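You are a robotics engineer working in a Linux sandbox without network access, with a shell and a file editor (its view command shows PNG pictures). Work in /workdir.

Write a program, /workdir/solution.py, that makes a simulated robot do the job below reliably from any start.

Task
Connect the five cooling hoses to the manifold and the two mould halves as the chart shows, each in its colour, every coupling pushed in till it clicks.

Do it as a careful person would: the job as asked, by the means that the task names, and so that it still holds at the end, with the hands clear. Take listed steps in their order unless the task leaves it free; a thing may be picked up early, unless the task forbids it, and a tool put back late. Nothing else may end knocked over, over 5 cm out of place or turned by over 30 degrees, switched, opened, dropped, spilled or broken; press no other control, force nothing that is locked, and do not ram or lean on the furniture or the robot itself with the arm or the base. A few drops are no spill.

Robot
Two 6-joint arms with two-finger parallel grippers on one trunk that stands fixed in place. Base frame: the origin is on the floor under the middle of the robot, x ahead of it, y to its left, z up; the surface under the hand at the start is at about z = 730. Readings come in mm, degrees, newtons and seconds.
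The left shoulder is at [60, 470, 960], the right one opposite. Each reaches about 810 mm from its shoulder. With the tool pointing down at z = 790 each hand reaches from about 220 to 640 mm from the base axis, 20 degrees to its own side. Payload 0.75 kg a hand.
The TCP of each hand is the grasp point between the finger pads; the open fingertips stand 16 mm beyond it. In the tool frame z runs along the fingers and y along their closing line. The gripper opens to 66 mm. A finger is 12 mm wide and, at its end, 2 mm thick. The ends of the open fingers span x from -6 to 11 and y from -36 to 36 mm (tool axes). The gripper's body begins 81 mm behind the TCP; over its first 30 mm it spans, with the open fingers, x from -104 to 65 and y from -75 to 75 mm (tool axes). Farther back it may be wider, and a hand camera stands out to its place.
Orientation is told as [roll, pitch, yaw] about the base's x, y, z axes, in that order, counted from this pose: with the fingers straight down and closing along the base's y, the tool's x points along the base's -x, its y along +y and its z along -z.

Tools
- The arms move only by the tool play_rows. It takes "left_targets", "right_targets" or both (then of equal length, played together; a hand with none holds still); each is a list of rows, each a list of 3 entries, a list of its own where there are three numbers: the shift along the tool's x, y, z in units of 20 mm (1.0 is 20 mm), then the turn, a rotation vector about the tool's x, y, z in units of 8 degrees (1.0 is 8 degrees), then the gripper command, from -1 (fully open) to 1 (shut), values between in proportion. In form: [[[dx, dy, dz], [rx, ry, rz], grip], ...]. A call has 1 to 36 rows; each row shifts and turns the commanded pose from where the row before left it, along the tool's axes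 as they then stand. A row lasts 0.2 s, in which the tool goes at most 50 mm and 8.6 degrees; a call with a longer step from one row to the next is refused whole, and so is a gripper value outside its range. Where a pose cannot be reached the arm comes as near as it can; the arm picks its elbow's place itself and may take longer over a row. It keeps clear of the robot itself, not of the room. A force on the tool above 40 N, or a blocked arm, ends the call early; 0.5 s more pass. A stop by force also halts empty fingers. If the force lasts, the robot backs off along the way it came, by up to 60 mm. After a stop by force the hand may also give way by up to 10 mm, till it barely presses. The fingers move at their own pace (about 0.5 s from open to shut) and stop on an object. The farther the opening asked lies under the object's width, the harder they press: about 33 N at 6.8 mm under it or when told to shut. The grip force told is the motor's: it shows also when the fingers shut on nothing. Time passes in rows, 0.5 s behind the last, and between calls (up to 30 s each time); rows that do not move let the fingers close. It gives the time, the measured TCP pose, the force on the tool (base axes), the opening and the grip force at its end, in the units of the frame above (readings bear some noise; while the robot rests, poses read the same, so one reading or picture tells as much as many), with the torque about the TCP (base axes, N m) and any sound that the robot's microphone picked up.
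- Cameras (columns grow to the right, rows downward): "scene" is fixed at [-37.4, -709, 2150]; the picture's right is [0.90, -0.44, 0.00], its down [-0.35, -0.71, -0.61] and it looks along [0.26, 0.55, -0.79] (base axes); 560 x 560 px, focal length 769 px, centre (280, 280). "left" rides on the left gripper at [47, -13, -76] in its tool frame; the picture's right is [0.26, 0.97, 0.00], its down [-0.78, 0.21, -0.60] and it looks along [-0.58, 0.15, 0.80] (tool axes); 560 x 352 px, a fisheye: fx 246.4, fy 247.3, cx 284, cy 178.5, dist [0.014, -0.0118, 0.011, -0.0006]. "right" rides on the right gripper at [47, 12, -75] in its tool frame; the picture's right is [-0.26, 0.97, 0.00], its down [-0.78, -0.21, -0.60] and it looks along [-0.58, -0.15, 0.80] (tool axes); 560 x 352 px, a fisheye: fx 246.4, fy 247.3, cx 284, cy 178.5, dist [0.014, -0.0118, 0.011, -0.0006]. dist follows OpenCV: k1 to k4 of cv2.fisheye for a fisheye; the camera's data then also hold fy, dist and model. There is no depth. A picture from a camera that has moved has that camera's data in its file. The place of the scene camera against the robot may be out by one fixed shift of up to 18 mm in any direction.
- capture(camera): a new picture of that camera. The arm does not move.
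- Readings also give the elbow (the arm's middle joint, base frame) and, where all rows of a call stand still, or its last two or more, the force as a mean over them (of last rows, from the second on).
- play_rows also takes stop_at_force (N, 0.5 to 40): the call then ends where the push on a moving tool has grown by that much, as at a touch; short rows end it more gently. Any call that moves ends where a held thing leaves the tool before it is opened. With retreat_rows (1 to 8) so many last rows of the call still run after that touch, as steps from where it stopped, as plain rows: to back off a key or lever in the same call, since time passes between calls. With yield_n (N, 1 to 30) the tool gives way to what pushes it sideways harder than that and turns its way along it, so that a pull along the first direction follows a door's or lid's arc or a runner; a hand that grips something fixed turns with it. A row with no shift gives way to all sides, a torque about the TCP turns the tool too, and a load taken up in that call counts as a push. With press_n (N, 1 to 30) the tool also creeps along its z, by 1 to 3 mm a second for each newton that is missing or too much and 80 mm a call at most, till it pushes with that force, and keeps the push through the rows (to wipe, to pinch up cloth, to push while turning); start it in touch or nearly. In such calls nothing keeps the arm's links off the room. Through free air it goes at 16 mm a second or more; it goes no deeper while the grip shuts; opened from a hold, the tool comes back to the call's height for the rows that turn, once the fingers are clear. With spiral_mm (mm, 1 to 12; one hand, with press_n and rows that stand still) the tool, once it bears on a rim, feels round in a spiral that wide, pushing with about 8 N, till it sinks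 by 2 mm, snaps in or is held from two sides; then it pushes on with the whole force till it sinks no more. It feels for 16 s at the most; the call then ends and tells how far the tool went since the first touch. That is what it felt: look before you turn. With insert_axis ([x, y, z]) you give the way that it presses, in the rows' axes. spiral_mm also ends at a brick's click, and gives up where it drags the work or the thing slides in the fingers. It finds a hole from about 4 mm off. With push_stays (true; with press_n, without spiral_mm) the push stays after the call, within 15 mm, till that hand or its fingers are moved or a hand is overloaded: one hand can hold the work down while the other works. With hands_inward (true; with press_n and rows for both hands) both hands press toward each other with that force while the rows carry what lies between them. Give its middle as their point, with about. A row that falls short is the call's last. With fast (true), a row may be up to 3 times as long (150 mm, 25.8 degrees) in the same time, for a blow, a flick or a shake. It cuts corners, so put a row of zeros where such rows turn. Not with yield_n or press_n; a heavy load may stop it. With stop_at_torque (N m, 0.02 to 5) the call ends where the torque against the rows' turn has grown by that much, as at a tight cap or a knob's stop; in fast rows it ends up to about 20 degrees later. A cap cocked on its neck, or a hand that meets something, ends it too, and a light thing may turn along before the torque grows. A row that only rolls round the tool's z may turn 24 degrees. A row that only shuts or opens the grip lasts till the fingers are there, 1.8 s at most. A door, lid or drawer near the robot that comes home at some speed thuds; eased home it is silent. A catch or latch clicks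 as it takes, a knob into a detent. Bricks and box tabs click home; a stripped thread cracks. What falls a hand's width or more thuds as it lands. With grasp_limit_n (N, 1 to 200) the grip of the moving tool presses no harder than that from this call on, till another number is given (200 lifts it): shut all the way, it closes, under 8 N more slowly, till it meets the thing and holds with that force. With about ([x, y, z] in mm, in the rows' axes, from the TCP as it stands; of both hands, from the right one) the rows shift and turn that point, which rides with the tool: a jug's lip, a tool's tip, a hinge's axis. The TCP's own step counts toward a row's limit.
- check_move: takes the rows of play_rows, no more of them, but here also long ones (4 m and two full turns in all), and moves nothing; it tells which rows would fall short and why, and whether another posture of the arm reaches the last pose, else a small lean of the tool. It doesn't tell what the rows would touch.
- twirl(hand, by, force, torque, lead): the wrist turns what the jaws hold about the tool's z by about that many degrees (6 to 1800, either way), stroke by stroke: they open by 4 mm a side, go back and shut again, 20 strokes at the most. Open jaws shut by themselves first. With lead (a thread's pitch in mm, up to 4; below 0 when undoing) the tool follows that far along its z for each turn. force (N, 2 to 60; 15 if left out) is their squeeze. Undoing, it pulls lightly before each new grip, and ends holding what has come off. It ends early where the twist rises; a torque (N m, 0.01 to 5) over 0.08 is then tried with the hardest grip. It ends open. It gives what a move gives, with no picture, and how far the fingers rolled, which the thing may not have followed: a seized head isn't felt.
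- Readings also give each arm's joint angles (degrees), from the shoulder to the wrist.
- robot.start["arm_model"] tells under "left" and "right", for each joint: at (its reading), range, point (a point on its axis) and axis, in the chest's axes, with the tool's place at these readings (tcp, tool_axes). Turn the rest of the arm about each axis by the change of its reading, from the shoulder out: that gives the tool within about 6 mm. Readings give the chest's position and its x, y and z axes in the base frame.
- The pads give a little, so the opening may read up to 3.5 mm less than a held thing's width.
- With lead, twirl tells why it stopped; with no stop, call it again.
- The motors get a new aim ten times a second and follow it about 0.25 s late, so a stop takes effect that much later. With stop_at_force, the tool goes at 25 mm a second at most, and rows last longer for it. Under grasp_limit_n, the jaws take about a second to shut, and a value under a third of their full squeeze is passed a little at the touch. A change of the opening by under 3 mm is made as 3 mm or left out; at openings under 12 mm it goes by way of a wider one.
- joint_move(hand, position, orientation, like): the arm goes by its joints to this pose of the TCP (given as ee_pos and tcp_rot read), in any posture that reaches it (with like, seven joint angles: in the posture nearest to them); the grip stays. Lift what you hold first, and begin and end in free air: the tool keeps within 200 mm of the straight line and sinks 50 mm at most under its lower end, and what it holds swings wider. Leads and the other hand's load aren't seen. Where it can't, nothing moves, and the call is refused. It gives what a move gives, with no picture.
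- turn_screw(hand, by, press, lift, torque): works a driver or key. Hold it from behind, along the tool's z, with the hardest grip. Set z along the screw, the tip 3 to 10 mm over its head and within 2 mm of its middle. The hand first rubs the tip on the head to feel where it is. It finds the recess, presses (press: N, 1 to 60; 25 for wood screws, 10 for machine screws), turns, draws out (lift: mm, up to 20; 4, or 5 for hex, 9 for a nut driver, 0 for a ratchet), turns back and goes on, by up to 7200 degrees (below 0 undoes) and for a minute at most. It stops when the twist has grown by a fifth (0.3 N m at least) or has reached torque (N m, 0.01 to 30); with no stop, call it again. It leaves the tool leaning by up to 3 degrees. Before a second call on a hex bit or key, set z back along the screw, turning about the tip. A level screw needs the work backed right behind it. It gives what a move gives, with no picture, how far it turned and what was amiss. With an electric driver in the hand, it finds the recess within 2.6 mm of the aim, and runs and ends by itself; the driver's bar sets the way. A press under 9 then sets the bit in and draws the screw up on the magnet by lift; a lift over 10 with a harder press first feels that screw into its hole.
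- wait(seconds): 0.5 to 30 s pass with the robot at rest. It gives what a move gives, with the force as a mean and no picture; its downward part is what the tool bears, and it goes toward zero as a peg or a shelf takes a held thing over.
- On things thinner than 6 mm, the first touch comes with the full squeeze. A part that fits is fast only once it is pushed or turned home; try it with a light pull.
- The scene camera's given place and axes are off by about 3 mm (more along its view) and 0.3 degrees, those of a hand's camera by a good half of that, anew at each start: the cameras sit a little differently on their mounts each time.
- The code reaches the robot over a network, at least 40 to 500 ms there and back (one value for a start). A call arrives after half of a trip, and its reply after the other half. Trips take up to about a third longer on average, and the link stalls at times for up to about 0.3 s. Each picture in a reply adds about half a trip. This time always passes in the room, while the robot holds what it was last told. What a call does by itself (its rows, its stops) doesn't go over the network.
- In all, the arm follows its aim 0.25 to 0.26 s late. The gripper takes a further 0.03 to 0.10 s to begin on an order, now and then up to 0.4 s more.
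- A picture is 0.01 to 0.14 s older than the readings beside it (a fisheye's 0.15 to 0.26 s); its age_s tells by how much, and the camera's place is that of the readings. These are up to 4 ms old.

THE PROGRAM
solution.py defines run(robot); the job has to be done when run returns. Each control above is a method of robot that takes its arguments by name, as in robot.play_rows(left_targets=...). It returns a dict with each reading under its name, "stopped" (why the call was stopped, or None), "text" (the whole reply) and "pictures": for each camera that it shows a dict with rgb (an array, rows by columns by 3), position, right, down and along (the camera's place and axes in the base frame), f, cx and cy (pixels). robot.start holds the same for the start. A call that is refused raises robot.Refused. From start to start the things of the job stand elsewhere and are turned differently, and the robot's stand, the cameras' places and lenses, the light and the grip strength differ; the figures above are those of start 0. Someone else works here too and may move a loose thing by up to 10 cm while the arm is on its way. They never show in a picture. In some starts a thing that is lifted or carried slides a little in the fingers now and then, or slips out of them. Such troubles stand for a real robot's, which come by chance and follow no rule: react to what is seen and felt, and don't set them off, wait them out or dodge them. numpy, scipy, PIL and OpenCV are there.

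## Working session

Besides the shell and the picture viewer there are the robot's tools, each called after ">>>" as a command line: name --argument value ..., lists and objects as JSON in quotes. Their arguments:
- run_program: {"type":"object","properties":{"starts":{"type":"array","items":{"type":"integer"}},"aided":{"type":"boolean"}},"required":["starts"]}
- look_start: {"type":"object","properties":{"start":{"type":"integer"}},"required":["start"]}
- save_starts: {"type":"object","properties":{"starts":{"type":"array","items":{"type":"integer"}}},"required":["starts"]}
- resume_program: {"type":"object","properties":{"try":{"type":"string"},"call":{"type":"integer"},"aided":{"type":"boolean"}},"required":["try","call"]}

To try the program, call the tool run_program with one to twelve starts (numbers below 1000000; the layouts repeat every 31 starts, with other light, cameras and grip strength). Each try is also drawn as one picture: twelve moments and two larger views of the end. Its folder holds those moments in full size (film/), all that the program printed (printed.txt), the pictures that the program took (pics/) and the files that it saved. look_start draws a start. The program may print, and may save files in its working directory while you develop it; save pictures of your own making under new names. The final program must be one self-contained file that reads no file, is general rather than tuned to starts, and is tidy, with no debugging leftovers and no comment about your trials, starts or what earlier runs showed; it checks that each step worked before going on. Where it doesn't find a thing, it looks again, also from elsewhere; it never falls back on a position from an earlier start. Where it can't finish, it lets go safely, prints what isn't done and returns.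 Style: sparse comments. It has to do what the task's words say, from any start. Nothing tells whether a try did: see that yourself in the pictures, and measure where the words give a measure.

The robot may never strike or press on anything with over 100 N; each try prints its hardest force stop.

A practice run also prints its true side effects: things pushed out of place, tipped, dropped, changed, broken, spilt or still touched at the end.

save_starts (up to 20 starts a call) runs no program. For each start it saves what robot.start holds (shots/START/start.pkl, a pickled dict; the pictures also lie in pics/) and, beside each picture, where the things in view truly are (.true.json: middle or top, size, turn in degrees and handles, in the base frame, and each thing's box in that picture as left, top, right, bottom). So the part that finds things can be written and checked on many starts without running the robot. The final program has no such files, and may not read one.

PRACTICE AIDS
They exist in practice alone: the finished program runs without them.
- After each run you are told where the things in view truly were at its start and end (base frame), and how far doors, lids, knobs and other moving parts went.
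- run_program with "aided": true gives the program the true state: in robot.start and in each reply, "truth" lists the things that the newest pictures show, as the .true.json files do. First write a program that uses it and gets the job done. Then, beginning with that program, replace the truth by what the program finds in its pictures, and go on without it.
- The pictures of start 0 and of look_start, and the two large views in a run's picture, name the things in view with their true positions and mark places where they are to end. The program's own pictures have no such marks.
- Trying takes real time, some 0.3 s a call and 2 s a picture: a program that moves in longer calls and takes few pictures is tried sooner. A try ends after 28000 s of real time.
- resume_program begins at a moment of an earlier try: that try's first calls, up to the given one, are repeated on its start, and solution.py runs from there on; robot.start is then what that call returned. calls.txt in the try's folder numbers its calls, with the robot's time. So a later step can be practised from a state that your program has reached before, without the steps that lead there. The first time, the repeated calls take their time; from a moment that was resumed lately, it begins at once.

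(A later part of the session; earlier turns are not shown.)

>>> run_program --starts '[149,122,123,124,125,126,127,128,129,130,131,132]'

```text
start 149: the program ran to its end; ended at 896 s after 573 calls; force stops 0; side effects: none; picture: runs/051_start149/film.png
truly, at the start (base frame, mm): blue hose middle [276.0, 198.0, 734.0]; blue hose coupling middle [274.0, 432.0, 738.0], turned -179.0 degrees; blue hose coupling middle [281.0, -36.0, 738.0], turned 1.0 degrees; blue hose middle [322.0, 47.0, 734.0]; blue hose coupling middle [316.0, 281.0, 738.0], turned -178.0 degrees; blue hose coupling middle [330.0, -186.0, 738.0], turned 2.0 degrees; red hose middle [372.0, 189.0, 735.0]; red hose coupling middle [389.0, 423.0, 738.0], turned 176.0 degrees; red hose coupling middle [357.0, -44.0, 738.0], turned -4.0 degrees; red hose middle [423.0, 144.0, 738.0]; red hose coupling middle [479.0, 370.0, 738.0], turned 173.0 degrees; red hose coupling middle [409.0, -88.0, 738.0], turned 3.0 degrees; yellow hose middle [447.0, 139.0, 737.0]; yellow hose coupling middle [421.0, 286.0, 738.0], turned -166.0 degrees; yellow hose coupling middle [473.0, -8.0, 738.0], turned 7.0 degrees; green riser block middle [320.0, -345.0, 755.0], turned -90.0 degrees
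truly, at the end (base frame, mm): blue hose middle [377.0, 90.0, 767.0]; blue hose coupling middle [497.0, 182.0, 775.0], turned 89.0 degrees; blue hose coupling middle [497.0, 5.0, 775.0], turned 91.0 degrees; blue hose middle [377.0, 295.0, 755.0]; blue hose coupling middle [497.0, 372.0, 775.0], turned 86.0 degrees; blue hose coupling middle [497.0, 226.0, 775.0], turned 93.0 degrees; red hose middle [386.0, 211.0, 755.0]; red hose coupling middle [496.0, 328.0, 775.0], turned 87.0 degrees; red hose coupling middle [497.0, 137.0, 775.0], turned -83.0 degrees; red hose middle [394.0, 12.0, 766.0]; red hose coupling middle [497.0, 95.0, 774.0], turned -86.0 degrees; red hose coupling middle [497.0, -126.0, 775.0], turned 87.0 degrees; yellow hose middle [415.0, -59.0, 771.0]; yellow hose coupling middle [497.0, -39.0, 775.0], turned 89.0 degrees; yellow hose coupling middle [497.0, -84.0, 775.0], turned 92.0 degrees; green riser block middle [320.0, -345.0, 755.0], turned -90.0 degrees
The red hose clicked into socket F.
The red hose clicked into socket 4.
The red hose clicked into socket B.
The red hose clicked into socket 3.
The blue hose clicked into socket A.
The blue hose clicked into socket 1.
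The yellow hose clicked into socket E.
The yellow hose clicked into socket D.
The blue hose clicked into socket C.
The blue hose clicked into socket 2.
All five hoses are connected.

start 122: the program ran to its end; ended at 1179 s after 636 calls; force stops 0; side effects: none; picture: runs/051_start122/film.png
truly, at the start (base frame, mm): blue hose middle [295.0, 223.0, 734.0]; blue hose coupling middle [316.0, 456.0, 738.0], turned 169.0 degrees; blue hose coupling middle [299.0, -10.0, 738.0], turned 2.0 degrees; blue hose middle [359.0, 92.0, 738.0]; blue hose coupling middle [444.0, 310.0, 738.0], turned -27.0 degrees; blue hose coupling middle [310.0, -135.0, 738.0], turned 178.0 degrees; red hose middle [473.0, 234.0, 736.0]; red hose coupling middle [471.0, 468.0, 738.0], turned 177.0 degrees; red hose coupling middle [489.0, 1.0, 738.0], turned -10.0 degrees; red hose middle [413.0, 52.0, 735.0]; red hose coupling middle [390.0, 285.0, 738.0], turned -173.0 degrees; red hose coupling middle [438.0, -181.0, 738.0], turned 6.0 degrees; yellow hose middle [480.0, 52.0, 735.0]; yellow hose coupling middle [495.0, 200.0, 738.0], turned -7.0 degrees; yellow hose coupling middle [469.0, -96.0, 738.0], turned -180.0 degrees; green riser block middle [320.0, -345.0, 755.0], turned -90.0 degrees
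truly, at the end (base frame, mm): blue hose middle [379.0, 90.0, 762.0]; blue hose coupling middle [497.0, 182.0, 775.0], turned 91.0 degrees; blue hose coupling middle [497.0, 5.0, 775.0], turned 90.0 degrees; blue hose middle [381.0, 285.0, 761.0]; blue hose coupling middle [497.0, 372.0, 775.0], turned 92.0 degrees; blue hose coupling middle [497.0, 225.0, 775.0], turned 91.0 degrees; red hose middle [383.0, 248.0, 755.0]; red hose coupling middle [497.0, 328.0, 775.0], turned 84.0 degrees; red hose coupling middle [497.0, 138.0, 775.0], turned 105.0 degrees; red hose middle [384.0, -22.0, 758.0]; red hose coupling middle [497.0, 94.0, 774.0], turned 81.0 degrees; red hose coupling middle [497.0, -127.0, 775.0], turned 96.0 degrees; yellow hose middle [414.0, -60.0, 769.0]; yellow hose coupling middle [497.0, -38.0, 775.0], turned -87.0 degrees; yellow hose coupling middle [497.0, -84.0, 775.0], turned 89.0 degrees; green riser block middle [320.0, -345.0, 755.0], turned -90.0 degrees
The yellow hose clicked into socket E.
The yellow hose clicked into socket D.
The red hose clicked into socket B.
The red hose clicked into socket 3.
The red hose clicked into socket F.
The red hose clicked into socket 4.
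The blue hose clicked into socket A.
The blue hose clicked into socket 1.
The blue hose clicked into socket C.
The blue hose clicked into socket 2.
All five hoses are connected.

start 123: the program ran to its end; ended at 1051 s after 578 calls; force stops 0; side effects: none; picture: runs/051_start123/film.png
truly, at the start (base frame, mm): blue hose middle [307.0, 222.0, 734.0]; blue hose coupling middle [329.0, 455.0, 738.0], turned 175.0 degrees; blue hose coupling middle [287.0, -11.0, 738.0], turned -5.0 degrees; blue hose middle [325.0, 81.0, 734.0]; blue hose coupling middle [333.0, 315.0, 738.0], turned 178.0 degrees; blue hose coupling middle [319.0, -153.0, 738.0], turned -2.0 degrees; red hose middle [393.0, 217.0, 735.0]; red hose coupling middle [417.0, 450.0, 738.0], turned 174.0 degrees; red hose coupling middle [372.0, -16.0, 738.0], turned -5.0 degrees; red hose middle [430.0, 144.0, 735.0]; red hose coupling middle [485.0, 371.0, 738.0], turned 164.0 degrees; red hose coupling middle [406.0, -87.0, 738.0], turned 0.0 degrees; yellow hose middle [438.0, 137.0, 738.0]; yellow hose coupling middle [376.0, 272.0, 739.0], turned 11.0 degrees; yellow hose coupling middle [481.0, -5.0, 738.0], turned -166.0 degrees; green riser block middle [320.0, -345.0, 755.0], turned -90.0 degrees
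truly, at the end (base frame, mm): blue hose middle [377.0, 295.0, 757.0]; blue hose coupling middle [497.0, 372.0, 775.0], turned -89.0 degrees; blue hose coupling middle [497.0, 226.0, 775.0], turned -88.0 degrees; blue hose middle [377.0, 89.0, 769.0]; blue hose coupling middle [497.0, 182.0, 775.0], turned -90.0 degrees; blue hose coupling middle [497.0, 4.0, 775.0], turned -88.0 degrees; red hose middle [386.0, 210.0, 755.0]; red hose coupling middle [497.0, 327.0, 775.0], turned 85.0 degrees; red hose coupling middle [497.0, 137.0, 775.0], turned -84.0 degrees; red hose middle [393.0, 10.0, 766.0]; red hose coupling middle [496.0, 95.0, 775.0], turned 86.0 degrees; red hose coupling middle [497.0, -126.0, 775.0], turned 88.0 degrees; yellow hose middle [415.0, -59.0, 766.0]; yellow hose coupling middle [497.0, -39.0, 775.0], turned 88.0 degrees; yellow hose coupling middle [497.0, -84.0, 774.0], turned 93.0 degrees; green riser block middle [320.0, -345.0, 755.0], turned -90.0 degrees
The yellow hose clicked into socket E.
The yellow hose clicked into socket D.
The red hose clicked into socket F.
The red hose clicked into socket 4.
The red hose clicked into socket B.
The red hose clicked into socket 3.
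The blue hose clicked into socket 2.
The blue hose clicked into socket C.
The blue hose clicked into socket A.
The blue hose clicked into socket 1.
All five hoses are connected.

start 124: the program ran to its end; ended at 1379 s after 823 calls; force stops 0; side effects: none; picture: runs/051_start124/film.png
truly, at the start (base frame, mm): blue hose middle [287.0, 231.0, 734.0]; blue hose coupling middle [290.0, 465.0, 738.0], turned 179.0 degrees; blue hose coupling middle [286.0, -3.0, 738.0], turned 0.0 degrees; blue hose middle [311.0, 121.0, 734.0]; blue hose coupling middle [315.0, 355.0, 738.0], turned 180.0 degrees; blue hose coupling middle [311.0, -113.0, 738.0], turned 0.0 degrees; red hose middle [404.0, 266.0, 735.0]; red hose coupling middle [474.0, 488.0, 738.0], turned 157.0 degrees; red hose coupling middle [364.0, 36.0, 738.0], turned -8.0 degrees; red hose middle [489.0, 193.0, 741.0]; red hose coupling middle [662.0, 286.0, 795.0], turned 94.0 degrees; red hose coupling middle [429.0, -7.0, 738.0], turned 4.0 degrees; yellow hose middle [411.0, 174.0, 741.0]; yellow hose coupling middle [351.0, 310.0, 738.0], turned -155.0 degrees; yellow hose coupling middle [472.0, 38.0, 738.0], turned 23.0 degrees; green riser block middle [320.0, -345.0, 755.0], turned -90.0 degrees
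truly, at the end (base frame, mm): blue hose middle [380.0, 90.0, 756.0]; blue hose coupling middle [497.0, 182.0, 775.0], turned 89.0 degrees; blue hose coupling middle [497.0, 5.0, 775.0], turned 91.0 degrees; blue hose middle [377.0, 300.0, 761.0]; blue hose coupling middle [497.0, 372.0, 775.0], turned -94.0 degrees; blue hose coupling middle [497.0, 226.0, 774.0], turned 82.0 degrees; red hose middle [381.0, 230.0, 754.0]; red hose coupling middle [497.0, 328.0, 775.0], turned -88.0 degrees; red hose coupling middle [496.0, 138.0, 775.0], turned -91.0 degrees; red hose middle [388.0, -6.0, 764.0]; red hose coupling middle [497.0, 94.0, 775.0], turned 89.0 degrees; red hose coupling middle [497.0, -127.0, 775.0], turned 88.0 degrees; yellow hose middle [414.0, -64.0, 771.0]; yellow hose coupling middle [497.0, -39.0, 775.0], turned -93.0 degrees; yellow hose coupling middle [497.0, -83.0, 775.0], turned -90.0 degrees; green riser block middle [320.0, -345.0, 755.0], turned -90.0 degrees
Setback: the fingers came down on something
The red hose clicked into socket 3.
Setback: the fingers came down on something
The red hose clicked into socket B.
The blue hose clicked into socket A.
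The blue hose clicked into socket 1.
The blue hose clicked into socket C.
The blue hose clicked into socket 2.
The red hose clicked into socket F.
The red hose clicked into socket 4.
The yellow hose clicked into socket E.
The yellow hose clicked into socket D.
All five hoses are connected.

start 125: the program ran to its end; ended at 932 s after 584 calls; force stops 0; side effects: none; picture: runs/051_start125/film.png
truly, at the start (base frame, mm): blue hose middle [290.0, 245.0, 734.0]; blue hose coupling middle [299.0, 479.0, 738.0], turned 178.0 degrees; blue hose coupling middle [284.0, 11.0, 738.0], turned -2.0 degrees; blue hose middle [341.0, 71.0, 734.0]; blue hose coupling middle [330.0, 305.0, 738.0], turned -177.0 degrees; blue hose coupling middle [355.0, -162.0, 738.0], turned 3.0 degrees; red hose middle [350.0, 243.0, 735.0]; red hose coupling middle [344.0, 477.0, 738.0], turned -178.0 degrees; red hose coupling middle [358.0, 9.0, 738.0], turned 2.0 degrees; red hose middle [398.0, 151.0, 735.0]; red hose coupling middle [403.0, 385.0, 738.0], turned 179.0 degrees; red hose coupling middle [395.0, -83.0, 738.0], turned -1.0 degrees; yellow hose middle [462.0, 104.0, 735.0]; yellow hose coupling middle [450.0, 253.0, 738.0], turned 5.0 degrees; yellow hose coupling middle [475.0, -44.0, 738.0], turned -174.0 degrees; green riser block middle [320.0, -295.0, 755.0], turned -90.0 degrees
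truly, at the end (base frame, mm): blue hose middle [377.0, 345.0, 758.0]; blue hose coupling middle [497.0, 422.0, 775.0], turned 89.0 degrees; blue hose coupling middle [497.0, 276.0, 775.0], turned 89.0 degrees; blue hose middle [378.0, 147.0, 764.0]; blue hose coupling middle [497.0, 232.0, 775.0], turned -91.0 degrees; blue hose coupling middle [497.0, 55.0, 775.0], turned -91.0 degrees; red hose middle [381.0, 279.0, 755.0]; red hose coupling middle [497.0, 378.0, 775.0], turned -37.0 degrees; red hose coupling middle [497.0, 188.0, 775.0], turned -103.0 degrees; red hose middle [384.0, 29.0, 758.0]; red hose coupling middle [497.0, 144.0, 775.0], turned -89.0 degrees; red hose coupling middle [497.0, -77.0, 775.0], turned -118.0 degrees; yellow hose middle [415.0, -11.0, 770.0]; yellow hose coupling middle [497.0, 11.0, 775.0], turned -81.0 degrees; yellow hose coupling middle [497.0, -34.0, 775.0], turned 91.0 degrees; green riser block middle [320.0, -295.0, 755.0], turned -90.0 degrees
The yellow hose clicked into socket E.
The yellow hose clicked into socket D.
The red hose clicked into socket F.
The red hose clicked into socket 4.
The red hose clicked into socket B.
The red hose clicked into socket 3.
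The blue hose clicked into socket 2.
The blue hose clicked into socket C.
The blue hose clicked into socket A.
The blue hose clicked into socket 1.
All five hoses are connected.

start 126: the program ran to its end; ended at 909 s after 519 calls; force stops 0; side effects: none; picture: runs/051_start126/film.png
truly, at the start (base frame, mm): blue hose middle [277.0, 318.0, 734.0]; blue hose coupling middle [330.0, 545.0, 738.0], turned 168.0 degrees; blue hose coupling middle [229.0, 89.0, 738.0], turned -9.0 degrees; blue hose middle [287.0, 177.0, 736.0]; blue hose coupling middle [266.0, 410.0, 738.0], turned -167.0 degrees; blue hose coupling middle [291.0, -57.0, 738.0], turned -3.0 degrees; red hose middle [338.0, 241.0, 735.0]; red hose coupling middle [369.0, 473.0, 738.0], turned 174.0 degrees; red hose coupling middle [309.0, 9.0, 738.0], turned -7.0 degrees; red hose middle [373.0, 144.0, 736.0]; red hose coupling middle [342.0, 376.0, 738.0], turned -156.0 degrees; red hose coupling middle [402.0, -88.0, 738.0], turned 7.0 degrees; yellow hose middle [376.0, 58.0, 740.0]; yellow hose coupling middle [419.0, 200.0, 738.0], turned 163.0 degrees; yellow hose coupling middle [348.0, -88.0, 738.0], turned -11.0 degrees; green riser block middle [360.0, -295.0, 755.0], turned -90.0 degrees
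truly, at the end (base frame, mm): blue hose middle [327.0, 345.0, 757.0]; blue hose coupling middle [447.0, 422.0, 775.0], turned -92.0 degrees; blue hose coupling middle [447.0, 276.0, 775.0], turned -94.0 degrees; blue hose middle [328.0, 140.0, 769.0]; blue hose coupling middle [447.0, 232.0, 775.0], turned 90.0 degrees; blue hose coupling middle [447.0, 55.0, 775.0], turned 90.0 degrees; red hose middle [336.0, 263.0, 756.0]; red hose coupling middle [447.0, 378.0, 775.0], turned 89.0 degrees; red hose coupling middle [447.0, 187.0, 775.0], turned -84.0 degrees; red hose middle [344.0, 61.0, 769.0]; red hose coupling middle [447.0, 145.0, 775.0], turned 84.0 degrees; red hose coupling middle [447.0, -76.0, 775.0], turned 87.0 degrees; yellow hose middle [365.0, -10.0, 766.0]; yellow hose coupling middle [447.0, 11.0, 775.0], turned 87.0 degrees; yellow hose coupling middle [447.0, -34.0, 775.0], turned 92.0 degrees; green riser block middle [270.0, -295.0, 755.0], turned -90.0 degrees
The yellow hose clicked into socket E.
The yellow hose clicked into socket D.
The red hose clicked into socket F.
The red hose clicked into socket 4.
The red hose clicked into socket B.
The red hose clicked into socket 3.
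The blue hose clicked into socket C.
The blue hose clicked into socket 2.
The blue hose clicked into socket 1.
The blue hose clicked into socket A.
All five hoses are connected.

start 127: the program ran to its end; ended at 1054 s after 680 calls; force stops 0; side effects: none; picture: runs/051_start127/film.png
truly, at the start (base frame, mm): blue hose middle [303.0, 173.0, 734.0]; blue hose coupling middle [307.0, 407.0, 738.0], turned 179.0 degrees; blue hose coupling middle [301.0, -61.0, 738.0], turned -1.0 degrees; blue hose middle [321.0, 102.0, 734.0]; blue hose coupling middle [329.0, 336.0, 738.0], turned 178.0 degrees; blue hose coupling middle [316.0, -132.0, 738.0], turned -1.0 degrees; red hose middle [345.0, 168.0, 735.0]; red hose coupling middle [344.0, 402.0, 738.0], turned -180.0 degrees; red hose coupling middle [349.0, -66.0, 738.0], turned 1.0 degrees; red hose middle [440.0, 215.0, 735.0]; red hose coupling middle [486.0, 445.0, 738.0], turned 169.0 degrees; red hose coupling middle [396.0, -15.0, 738.0], turned -11.0 degrees; yellow hose middle [462.0, 40.0, 735.0]; yellow hose coupling middle [476.0, 189.0, 738.0], turned -6.0 degrees; yellow hose coupling middle [447.0, -108.0, 738.0], turned 175.0 degrees; green riser block middle [320.0, -345.0, 755.0], turned -90.0 degrees
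truly, at the end (base frame, mm): blue hose middle [376.0, 302.0, 762.0]; blue hose coupling middle [497.0, 372.0, 775.0], turned -91.0 degrees; blue hose coupling middle [497.0, 226.0, 775.0], turned -89.0 degrees; blue hose middle [378.0, 95.0, 766.0]; blue hose coupling middle [497.0, 182.0, 775.0], turned -90.0 degrees; blue hose coupling middle [497.0, 5.0, 775.0], turned -89.0 degrees; red hose middle [393.0, 13.0, 760.0]; red hose coupling middle [497.0, 95.0, 775.0], turned -88.0 degrees; red hose middle [390.0, 205.0, 754.0]; red hose coupling middle [497.0, 328.0, 775.0], turned 88.0 degrees; red hose coupling middle [496.0, 137.0, 775.0], turned -82.0 degrees; yellow hose middle [414.0, -60.0, 769.0]; yellow hose coupling middle [496.0, -38.0, 774.0], turned 81.0 degrees; yellow hose coupling middle [497.0, -84.0, 775.0], turned 92.0 degrees; green riser block middle [320.0, -345.0, 755.0], turned -90.0 degrees; black ejector plate middle [320.0, -468.0, 737.0], turned -90.0 degrees
The yellow hose clicked into socket E.
The yellow hose clicked into socket D.
The red hose clicked into socket F.
Setback: the coupling slipped out
The red hose clicked into socket 4.
The red hose clicked into socket B.
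Setback: the hose is caught
The red hose clicked into socket 3.
The blue hose clicked into socket 2.
The blue hose clicked into socket C.
The blue hose clicked into socket A.
The blue hose clicked into socket 1.
All five hoses are connected.

start 128: the program ran to its end; ended at 962 s after 617 calls; force stops 0; side effects: none; picture: runs/051_start128/film.png
truly, at the start (base frame, mm): blue hose middle [290.0, 259.0, 734.0]; blue hose coupling middle [285.0, 493.0, 738.0], turned -178.0 degrees; blue hose coupling middle [298.0, 25.0, 738.0], turned 2.0 degrees; blue hose middle [336.0, 84.0, 734.0]; blue hose coupling middle [338.0, 318.0, 738.0], turned 179.0 degrees; blue hose coupling middle [340.0, -150.0, 738.0], turned 0.0 degrees; red hose middle [351.0, 202.0, 735.0]; red hose coupling middle [349.0, 436.0, 738.0], turned -180.0 degrees; red hose coupling middle [353.0, -32.0, 738.0], turned 0.0 degrees; red hose middle [422.0, 172.0, 735.0]; red hose coupling middle [412.0, 406.0, 738.0], turned -177.0 degrees; red hose coupling middle [436.0, -61.0, 738.0], turned 3.0 degrees; yellow hose middle [456.0, 179.0, 735.0]; yellow hose coupling middle [464.0, 328.0, 738.0], turned -3.0 degrees; yellow hose coupling middle [447.0, 30.0, 738.0], turned 177.0 degrees; green riser block middle [320.0, -295.0, 755.0], turned -90.0 degrees
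truly, at the end (base frame, mm): blue hose middle [377.0, 345.0, 757.0]; blue hose coupling middle [497.0, 422.0, 775.0], turned 88.0 degrees; blue hose coupling middle [497.0, 276.0, 775.0], turned 89.0 degrees; blue hose middle [378.0, 147.0, 764.0]; blue hose coupling middle [497.0, 232.0, 775.0], turned -92.0 degrees; blue hose coupling middle [497.0, 55.0, 775.0], turned -90.0 degrees; red hose middle [381.0, 281.0, 753.0]; red hose coupling middle [497.0, 378.0, 775.0], turned 78.0 degrees; red hose coupling middle [497.0, 188.0, 774.0], turned -100.0 degrees; red hose middle [384.0, 34.0, 761.0]; red hose coupling middle [497.0, 144.0, 775.0], turned 90.0 degrees; red hose coupling middle [497.0, -77.0, 775.0], turned 90.0 degrees; yellow hose middle [414.0, -11.0, 769.0]; yellow hose coupling middle [497.0, 11.0, 775.0], turned -81.0 degrees; yellow hose coupling middle [497.0, -34.0, 775.0], turned 93.0 degrees; green riser block middle [320.0, -295.0, 755.0], turned -90.0 degrees
The yellow hose clicked into socket E.
The yellow hose clicked into socket D.
The red hose clicked into socket F.
The red hose clicked into socket 4.
The red hose clicked into socket B.
The red hose clicked into socket 3.
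The blue hose clicked into socket 2.
The blue hose clicked into socket C.
The blue hose clicked into socket A.
The blue hose clicked into socket 1.
All five hoses are connected.

start 129: the program ran to its end; ended at 1122 s after 649 calls; force stops 0; side effects: none; picture: runs/051_start129/film.png
truly, at the start (base frame, mm): blue hose middle [277.0, 167.0, 734.0]; blue hose coupling middle [283.0, 401.0, 738.0], turned 179.0 degrees; blue hose coupling middle [275.0, -67.0, 738.0], turned -1.0 degrees; blue hose middle [406.0, 8.0, 737.0]; blue hose coupling middle [319.0, 222.0, 738.0], turned -135.0 degrees; blue hose coupling middle [439.0, -222.0, 738.0], turned -1.0 degrees; red hose middle [414.0, 135.0, 735.0]; red hose coupling middle [351.0, 360.0, 738.0], turned 18.0 degrees; red hose coupling middle [443.0, -96.0, 738.0], turned -178.0 degrees; red hose middle [384.0, 121.0, 737.0]; red hose coupling middle [425.0, 352.0, 738.0], turned -175.0 degrees; red hose coupling middle [351.0, -110.0, 738.0], turned -6.0 degrees; yellow hose middle [474.0, 165.0, 735.0]; yellow hose coupling middle [472.0, 314.0, 738.0], turned 1.0 degrees; yellow hose coupling middle [476.0, 16.0, 738.0], turned -178.0 degrees; green riser block middle [320.0, -345.0, 755.0], turned -90.0 degrees
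truly, at the end (base frame, mm): blue hose middle [379.0, 91.0, 760.0]; blue hose coupling middle [497.0, 182.0, 775.0], turned 90.0 degrees; blue hose coupling middle [497.0, 5.0, 775.0], turned 90.0 degrees; blue hose middle [377.0, 294.0, 757.0]; blue hose coupling middle [497.0, 372.0, 775.0], turned 87.0 degrees; blue hose coupling middle [497.0, 226.0, 774.0], turned 97.0 degrees; red hose middle [384.0, -15.0, 762.0]; red hose coupling middle [497.0, 94.0, 775.0], turned 90.0 degrees; red hose coupling middle [497.0, -127.0, 775.0], turned 89.0 degrees; red hose middle [380.0, 235.0, 756.0]; red hose coupling middle [497.0, 328.0, 775.0], turned -90.0 degrees; red hose coupling middle [497.0, 138.0, 774.0], turned -89.0 degrees; yellow hose middle [414.0, -65.0, 770.0]; yellow hose coupling middle [497.0, -39.0, 775.0], turned 89.0 degrees; yellow hose coupling middle [496.0, -84.0, 775.0], turned 93.0 degrees; green riser block middle [320.0, -345.0, 755.0], turned -90.0 degrees
The blue hose clicked into socket A.
The blue hose clicked into socket 1.
The yellow hose clicked into socket E.
The yellow hose clicked into socket D.
The red hose clicked into socket B.
The red hose clicked into socket 3.
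The red hose clicked into socket F.
The red hose clicked into socket 4.
The blue hose clicked into socket C.
The blue hose clicked into socket 2.
All five hoses are connected.

start 130: the program ran to its end; ended at 2683 s after 1592 calls; force stops 0; side effects: none; picture: runs/051_start130/film.png
truly, at the start (base frame, mm): blue hose middle [402.0, 335.0, 776.0]; blue hose coupling middle [290.0, 529.0, 739.0], turned -150.0 degrees; blue hose coupling middle [545.0, 166.0, 820.0], turned 50.0 degrees; blue hose middle [263.0, 222.0, 735.0]; blue hose coupling middle [250.0, 455.0, 738.0], turned -177.0 degrees; blue hose coupling middle [276.0, -12.0, 738.0], turned 3.0 degrees; red hose middle [334.0, 306.0, 739.0]; red hose coupling middle [369.0, 537.0, 738.0], turned -7.0 degrees; red hose coupling middle [286.0, 78.0, 738.0], turned 170.0 degrees; red hose middle [420.0, 191.0, 735.0]; red hose coupling middle [417.0, 424.0, 738.0], turned -175.0 degrees; red hose coupling middle [417.0, -43.0, 738.0], turned 1.0 degrees; yellow hose middle [387.0, 177.0, 735.0]; yellow hose coupling middle [387.0, 326.0, 738.0], turned -175.0 degrees; yellow hose coupling middle [380.0, 28.0, 738.0], turned -5.0 degrees; green riser block middle [270.0, -295.0, 755.0], turned -90.0 degrees
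truly, at the end (base frame, mm): blue hose middle [330.0, 141.0, 756.0]; blue hose coupling middle [447.0, 232.0, 774.0], turned 89.0 degrees; blue hose coupling middle [447.0, 55.0, 775.0], turned 90.0 degrees; blue hose middle [262.0, 221.0, 735.0]; blue hose coupling middle [251.0, 455.0, 738.0], turned -177.0 degrees; blue hose coupling middle [276.0, -12.0, 738.0], turned 5.0 degrees; red hose middle [265.0, 255.0, 750.0]; red hose coupling middle [140.0, 313.0, 598.0], turned 163.0 degrees; red hose coupling middle [445.0, 188.0, 775.0], turned 88.0 degrees; red hose middle [334.0, 31.0, 759.0]; red hose coupling middle [447.0, 144.0, 774.0], turned 89.0 degrees; red hose coupling middle [447.0, -77.0, 775.0], turned 90.0 degrees; yellow hose middle [365.0, -11.0, 768.0]; yellow hose coupling middle [447.0, 11.0, 774.0], turned 40.0 degrees; yellow hose coupling middle [447.0, -34.0, 775.0], turned 93.0 degrees; green riser block middle [270.0, -295.0, 755.0], turned -90.0 degrees
The yellow hose clicked into socket E.
The yellow hose clicked into socket D.
The red hose clicked into socket F.
The red hose clicked into socket 4.
The blue hose clicked into socket C.
The blue hose clicked into socket 2.
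The red hose clicked into socket 3.
Setback: the fingers came down on something
Setback: the fingers came down on something
Setback: the fingers came down on something
Setback: the fingers came down on something
Setback: the fingers came down on something
Setback: the fingers came down on something
Setback: the fingers came down on something
Setback: the fingers came down on something
Setback: the hose is caught
Setback: the fingers came down on something
Setback: the hose is caught
Setback: the hose is caught
Setback: it is not where it was
Setback: the fingers came down on something
Setback: the hose is caught
Setback: it is not where it was
Setback: the fingers did not shut on it
Setback: the fingers came down on something
Setback: it is not where it was
Setback: the fingers came down on something
Setback: the fingers came down on something
Setback: it is not where it was
Setback: the fingers came down on something
Setback: the fingers did not shut on it
Setback: the fingers came down on something
Setback: it is not where it was
Setback: the hose is caught
Not done: no blue hose is seen to be home in socket A.
Not done: no red hose is seen to be home in socket B.
Not done: no blue hose is seen to be home in socket 1.

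start 131: the program ran to its end; ended at 928 s after 533 calls; force stops 0; side effects: none; picture: runs/051_start131/film.png
truly, at the start (base frame, mm): blue hose middle [284.0, 123.0, 734.0]; blue hose coupling middle [283.0, 357.0, 738.0], turned -179.0 degrees; blue hose coupling middle [289.0, -111.0, 738.0], turned 1.0 degrees; blue hose middle [324.0, 157.0, 734.0]; blue hose coupling middle [322.0, 391.0, 738.0], turned -179.0 degrees; blue hose coupling middle [329.0, -77.0, 738.0], turned 1.0 degrees; red hose middle [474.0, 124.0, 735.0]; red hose coupling middle [476.0, 358.0, 738.0], turned 180.0 degrees; red hose coupling middle [475.0, -110.0, 738.0], turned 0.0 degrees; red hose middle [383.0, 136.0, 735.0]; red hose coupling middle [393.0, 370.0, 738.0], turned 178.0 degrees; red hose coupling middle [377.0, -97.0, 738.0], turned -2.0 degrees; yellow hose middle [423.0, 150.0, 735.0]; yellow hose coupling middle [426.0, 299.0, 738.0], turned -2.0 degrees; yellow hose coupling middle [419.0, 1.0, 738.0], turned 179.0 degrees; green riser block middle [320.0, -345.0, 755.0], turned -90.0 degrees
truly, at the end (base frame, mm): blue hose middle [376.0, 296.0, 761.0]; blue hose coupling middle [497.0, 372.0, 775.0], turned 87.0 degrees; blue hose coupling middle [497.0, 226.0, 775.0], turned 68.0 degrees; blue hose middle [378.0, 91.0, 766.0]; blue hose coupling middle [497.0, 182.0, 775.0], turned 92.0 degrees; blue hose coupling middle [497.0, 5.0, 775.0], turned 91.0 degrees; red hose middle [388.0, -3.0, 754.0]; red hose coupling middle [497.0, 95.0, 775.0], turned -93.0 degrees; red hose coupling middle [497.0, -127.0, 775.0], turned -94.0 degrees; red hose middle [395.0, 195.0, 762.0]; red hose coupling middle [496.0, 327.0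, 775.0], turned 88.0 degrees; red hose coupling middle [497.0, 137.0, 775.0], turned -93.0 degrees; yellow hose middle [414.0, -60.0, 771.0]; yellow hose coupling middle [497.0, -38.0, 775.0], turned -92.0 degrees; yellow hose coupling middle [497.0, -84.0, 775.0], turned 90.0 degrees; green riser block middle [320.0, -345.0, 755.0], turned -90.0 degrees
The yellow hose clicked into socket E.
The yellow hose clicked into socket D.
The red hose clicked into socket B.
The red hose clicked into socket 3.
The red hose clicked into socket F.
The red hose clicked into socket 4.
The blue hose clicked into socket C.
The blue hose clicked into socket 2.
The blue hose clicked into socket A.
The blue hose clicked into socket 1.
All five hoses are connected.

start 132: the program ran to its end; ended at 1102 s after 692 calls; force stops 0; side effects: none; picture: runs/051_start132/film.png
truly, at the start (base frame, mm): blue hose middle [281.0, 205.0, 734.0]; blue hose coupling middle [283.0, 440.0, 738.0], turned 180.0 degrees; blue hose coupling middle [282.0, -28.0, 738.0], turned 0.0 degrees; blue hose middle [359.0, -2.0, 734.0]; blue hose coupling middle [387.0, 231.0, 738.0], turned 171.0 degrees; blue hose coupling middle [341.0, -235.0, 738.0], turned -3.0 degrees; red hose middle [344.0, 124.0, 737.0]; red hose coupling middle [331.0, 357.0, 738.0], turned -179.0 degrees; red hose coupling middle [396.0, -102.0, 738.0], turned 10.0 degrees; red hose middle [408.0, 132.0, 735.0]; red hose coupling middle [393.0, 366.0, 738.0], turned -176.0 degrees; red hose coupling middle [425.0, -101.0, 738.0], turned 4.0 degrees; yellow hose middle [478.0, 225.0, 735.0]; yellow hose coupling middle [477.0, 374.0, 738.0], turned 0.0 degrees; yellow hose coupling middle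 [479.0, 76.0, 738.0], turned -179.0 degrees; green riser block middle [320.0, -345.0, 755.0], turned -90.0 degrees
truly, at the end (base frame, mm): blue hose middle [377.0, 296.0, 759.0]; blue hose coupling middle [497.0, 372.0, 775.0], turned 89.0 degrees; blue hose coupling middle [497.0, 226.0, 775.0], turned 90.0 degrees; blue hose middle [379.0, 91.0, 761.0]; blue hose coupling middle [497.0, 182.0, 775.0], turned -20.0 degrees; blue hose coupling middle [497.0, 4.0, 775.0], turned -88.0 degrees; red hose middle [386.0, 210.0, 760.0]; red hose coupling middle [497.0, 328.0, 775.0], turned 89.0 degrees; red hose coupling middle [497.0, 137.0, 775.0], turned 90.0 degrees; red hose middle [393.0, 9.0, 767.0]; red hose coupling middle [497.0, 95.0, 775.0], turned 86.0 degrees; red hose coupling middle [497.0, -126.0, 775.0], turned 88.0 degrees; yellow hose middle [415.0, -57.0, 767.0]; yellow hose coupling middle [496.0, -38.0, 775.0], turned 87.0 degrees; yellow hose coupling middle [497.0, -84.0, 775.0], turned 93.0 degrees; green riser block middle [320.0, -345.0, 755.0], turned -90.0 degrees
The yellow hose clicked into socket E.
Setback: the fingers came down on something
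The yellow hose clicked into socket D.
Setback: the hose is caught
The red hose clicked into socket F.
The red hose clicked into socket 4.
The red hose clicked into socket B.
The red hose clicked into socket 3.
The blue hose clicked into socket 2.
The blue hose clicked into socket C.
The blue hose clicked into socket A.
The blue hose clicked into socket 1.
All five hoses are connected.
```

```bash
cd /workdir; cmp solution.py old/final_1510.py && cmp solution.py runs/051_start132/solution.py && echo tested-file; ls runs/051_start127/film; python3 - <<'P'
import cv2,glob,numpy as np
ims=[]
for s in [149,122,123,124,125,126,127,128,129,130,131,132]:
    f=sorted(glob.glob('/workdir/runs/051_start%d/film/*'%s))
    f=[x for x in f if x.endswith(('png','jpg'))]
    im=cv2.imread('/workdir/runs/051_start%d/film.png'%s)
    last=[cv2.imread(x) for x in f]; last=[i for i in last if i.shape[:2]==(560,560)][11]
    c=cv2.resize(last[170:450,130:490],None,fx=1.3,fy=1.3,interpolation=cv2.INTER_CUBIC); cv2.putText(c,str(s),(5,25),0,.9,(255,0,255),2); ims.append(c)
cv2.imwrite('/workdir/v/a.png',np.vstack([np.hstack(ims[i:i+4]) for i in range(0,12,4)]))
P
```

```text
tested-file
00_0s.png
01_52s.png
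02_74s.png
03_123s.png
04_171s.png
05_250s.png
06_317s.png
07_448s.png
08_635s.png
09_825s.png
10_915s.png
11_1054s.pngTraceback (most recent call last):
  File "<stdin>", line 7, in <module>
IndexError: list index out of range
```

View /workdir/v/a.png

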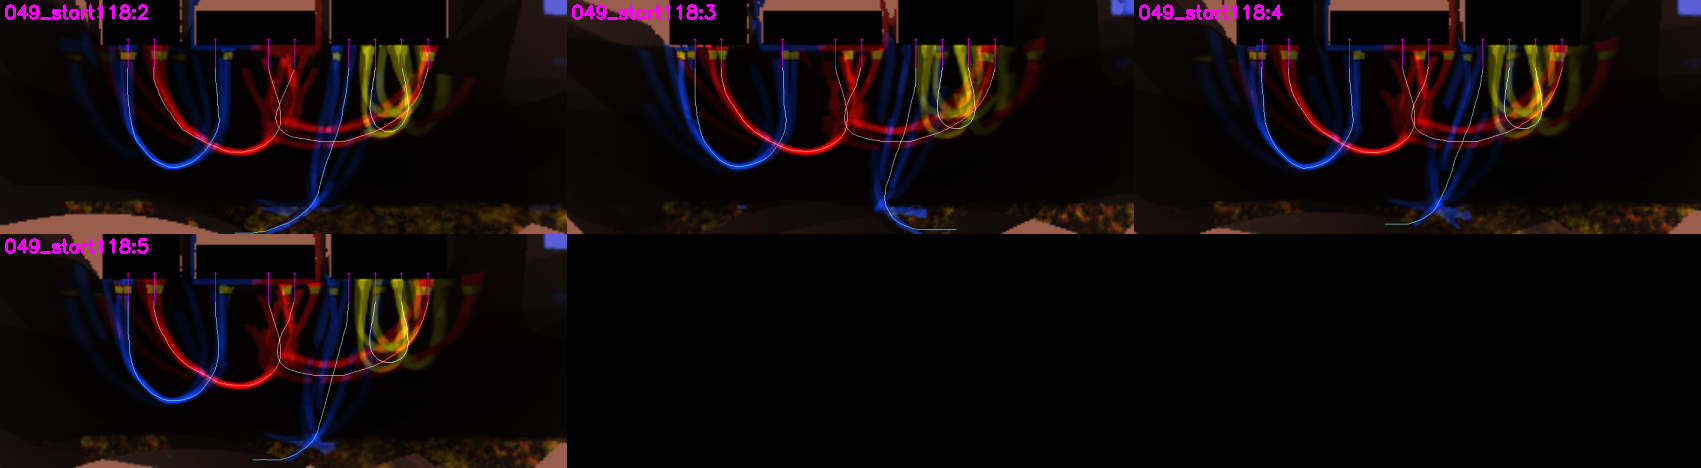

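View /workdir/runs/051_start126/film.png

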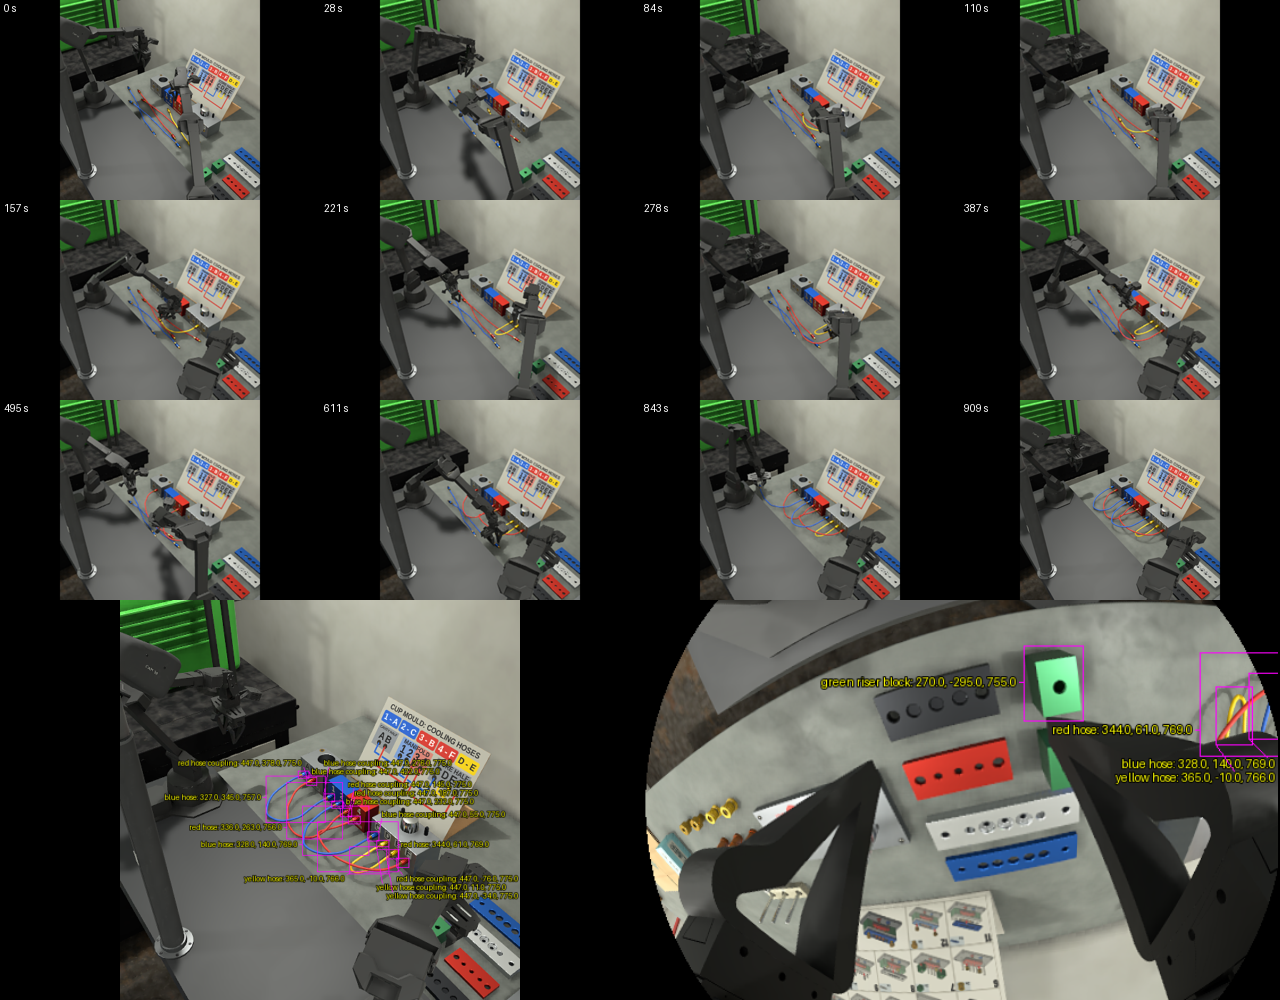

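View /workdir/runs/051_start130/film.png

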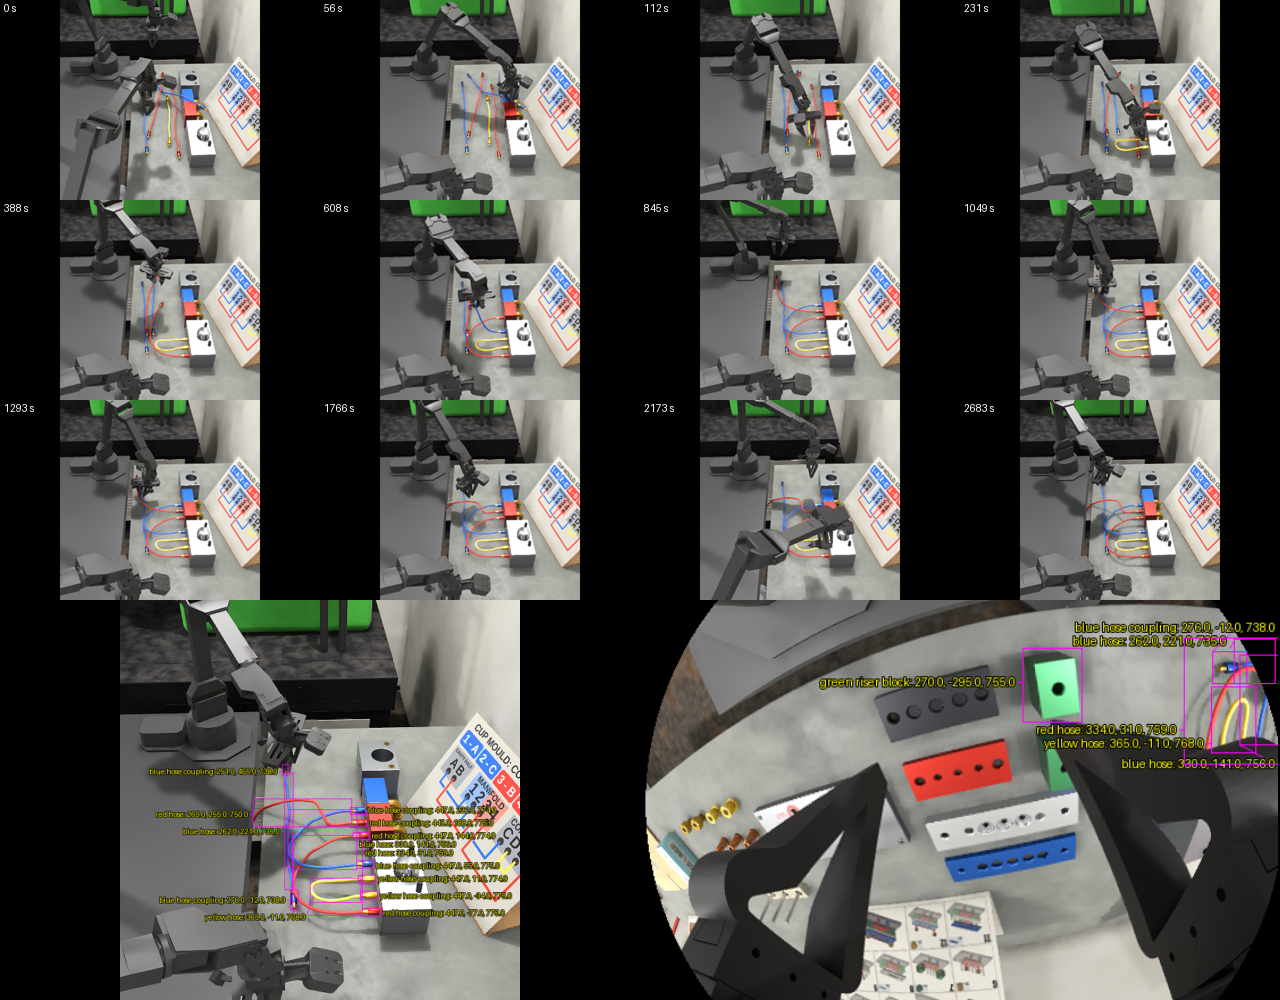

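```bash
cd /workdir; python3 - <<'P'
import cv2,glob,numpy as np
num=lambda f:int(f.split('/')[-1].split('_')[0])
fs=sorted(glob.glob('/workdir/runs/051_start127/pics/*.png'),key=num)[-3:]
print(fs)
ims=[cv2.resize(cv2.imread(f),(840,528),interpolation=cv2.INTER_CUBIC) for f in fs]
e=cv2.imread('/workdir/runs/051_start127/film/11_1054s.png'); e=cv2.resize(e,(528,528)); ims.append(cv2.copyMakeBorder(e,0,0,156,156,cv2.BORDER_CONSTANT))
cv2.imwrite('/workdir/v/end127.png',np.vstack([np.hstack(ims[:2]),np.hstack(ims[2:])]))
P
cmp solution.py runs/051_start127/solution.py && echo tested-file
```

```text
['/workdir/runs/051_start127/pics/726_left.png', '/workdir/runs/051_start127/pics/729_left.png', '/workdir/runs/051_start127/pics/732_right.png']
tested-file
```

View /workdir/v/end127.png

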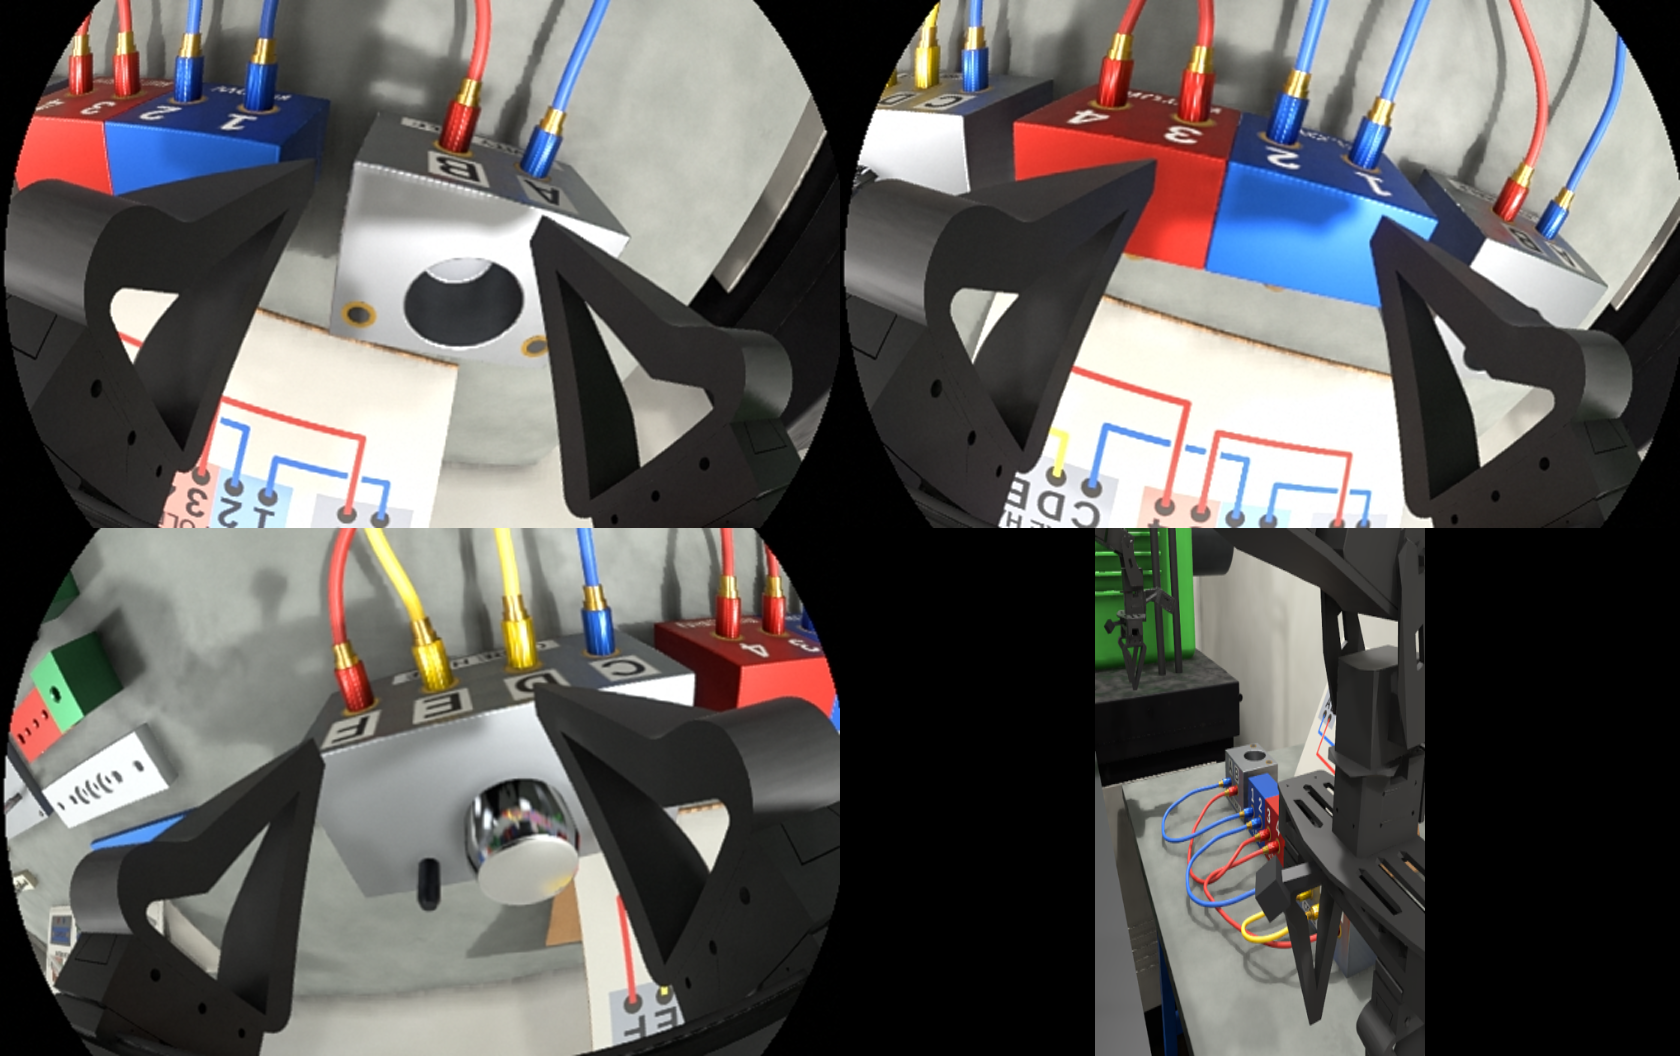

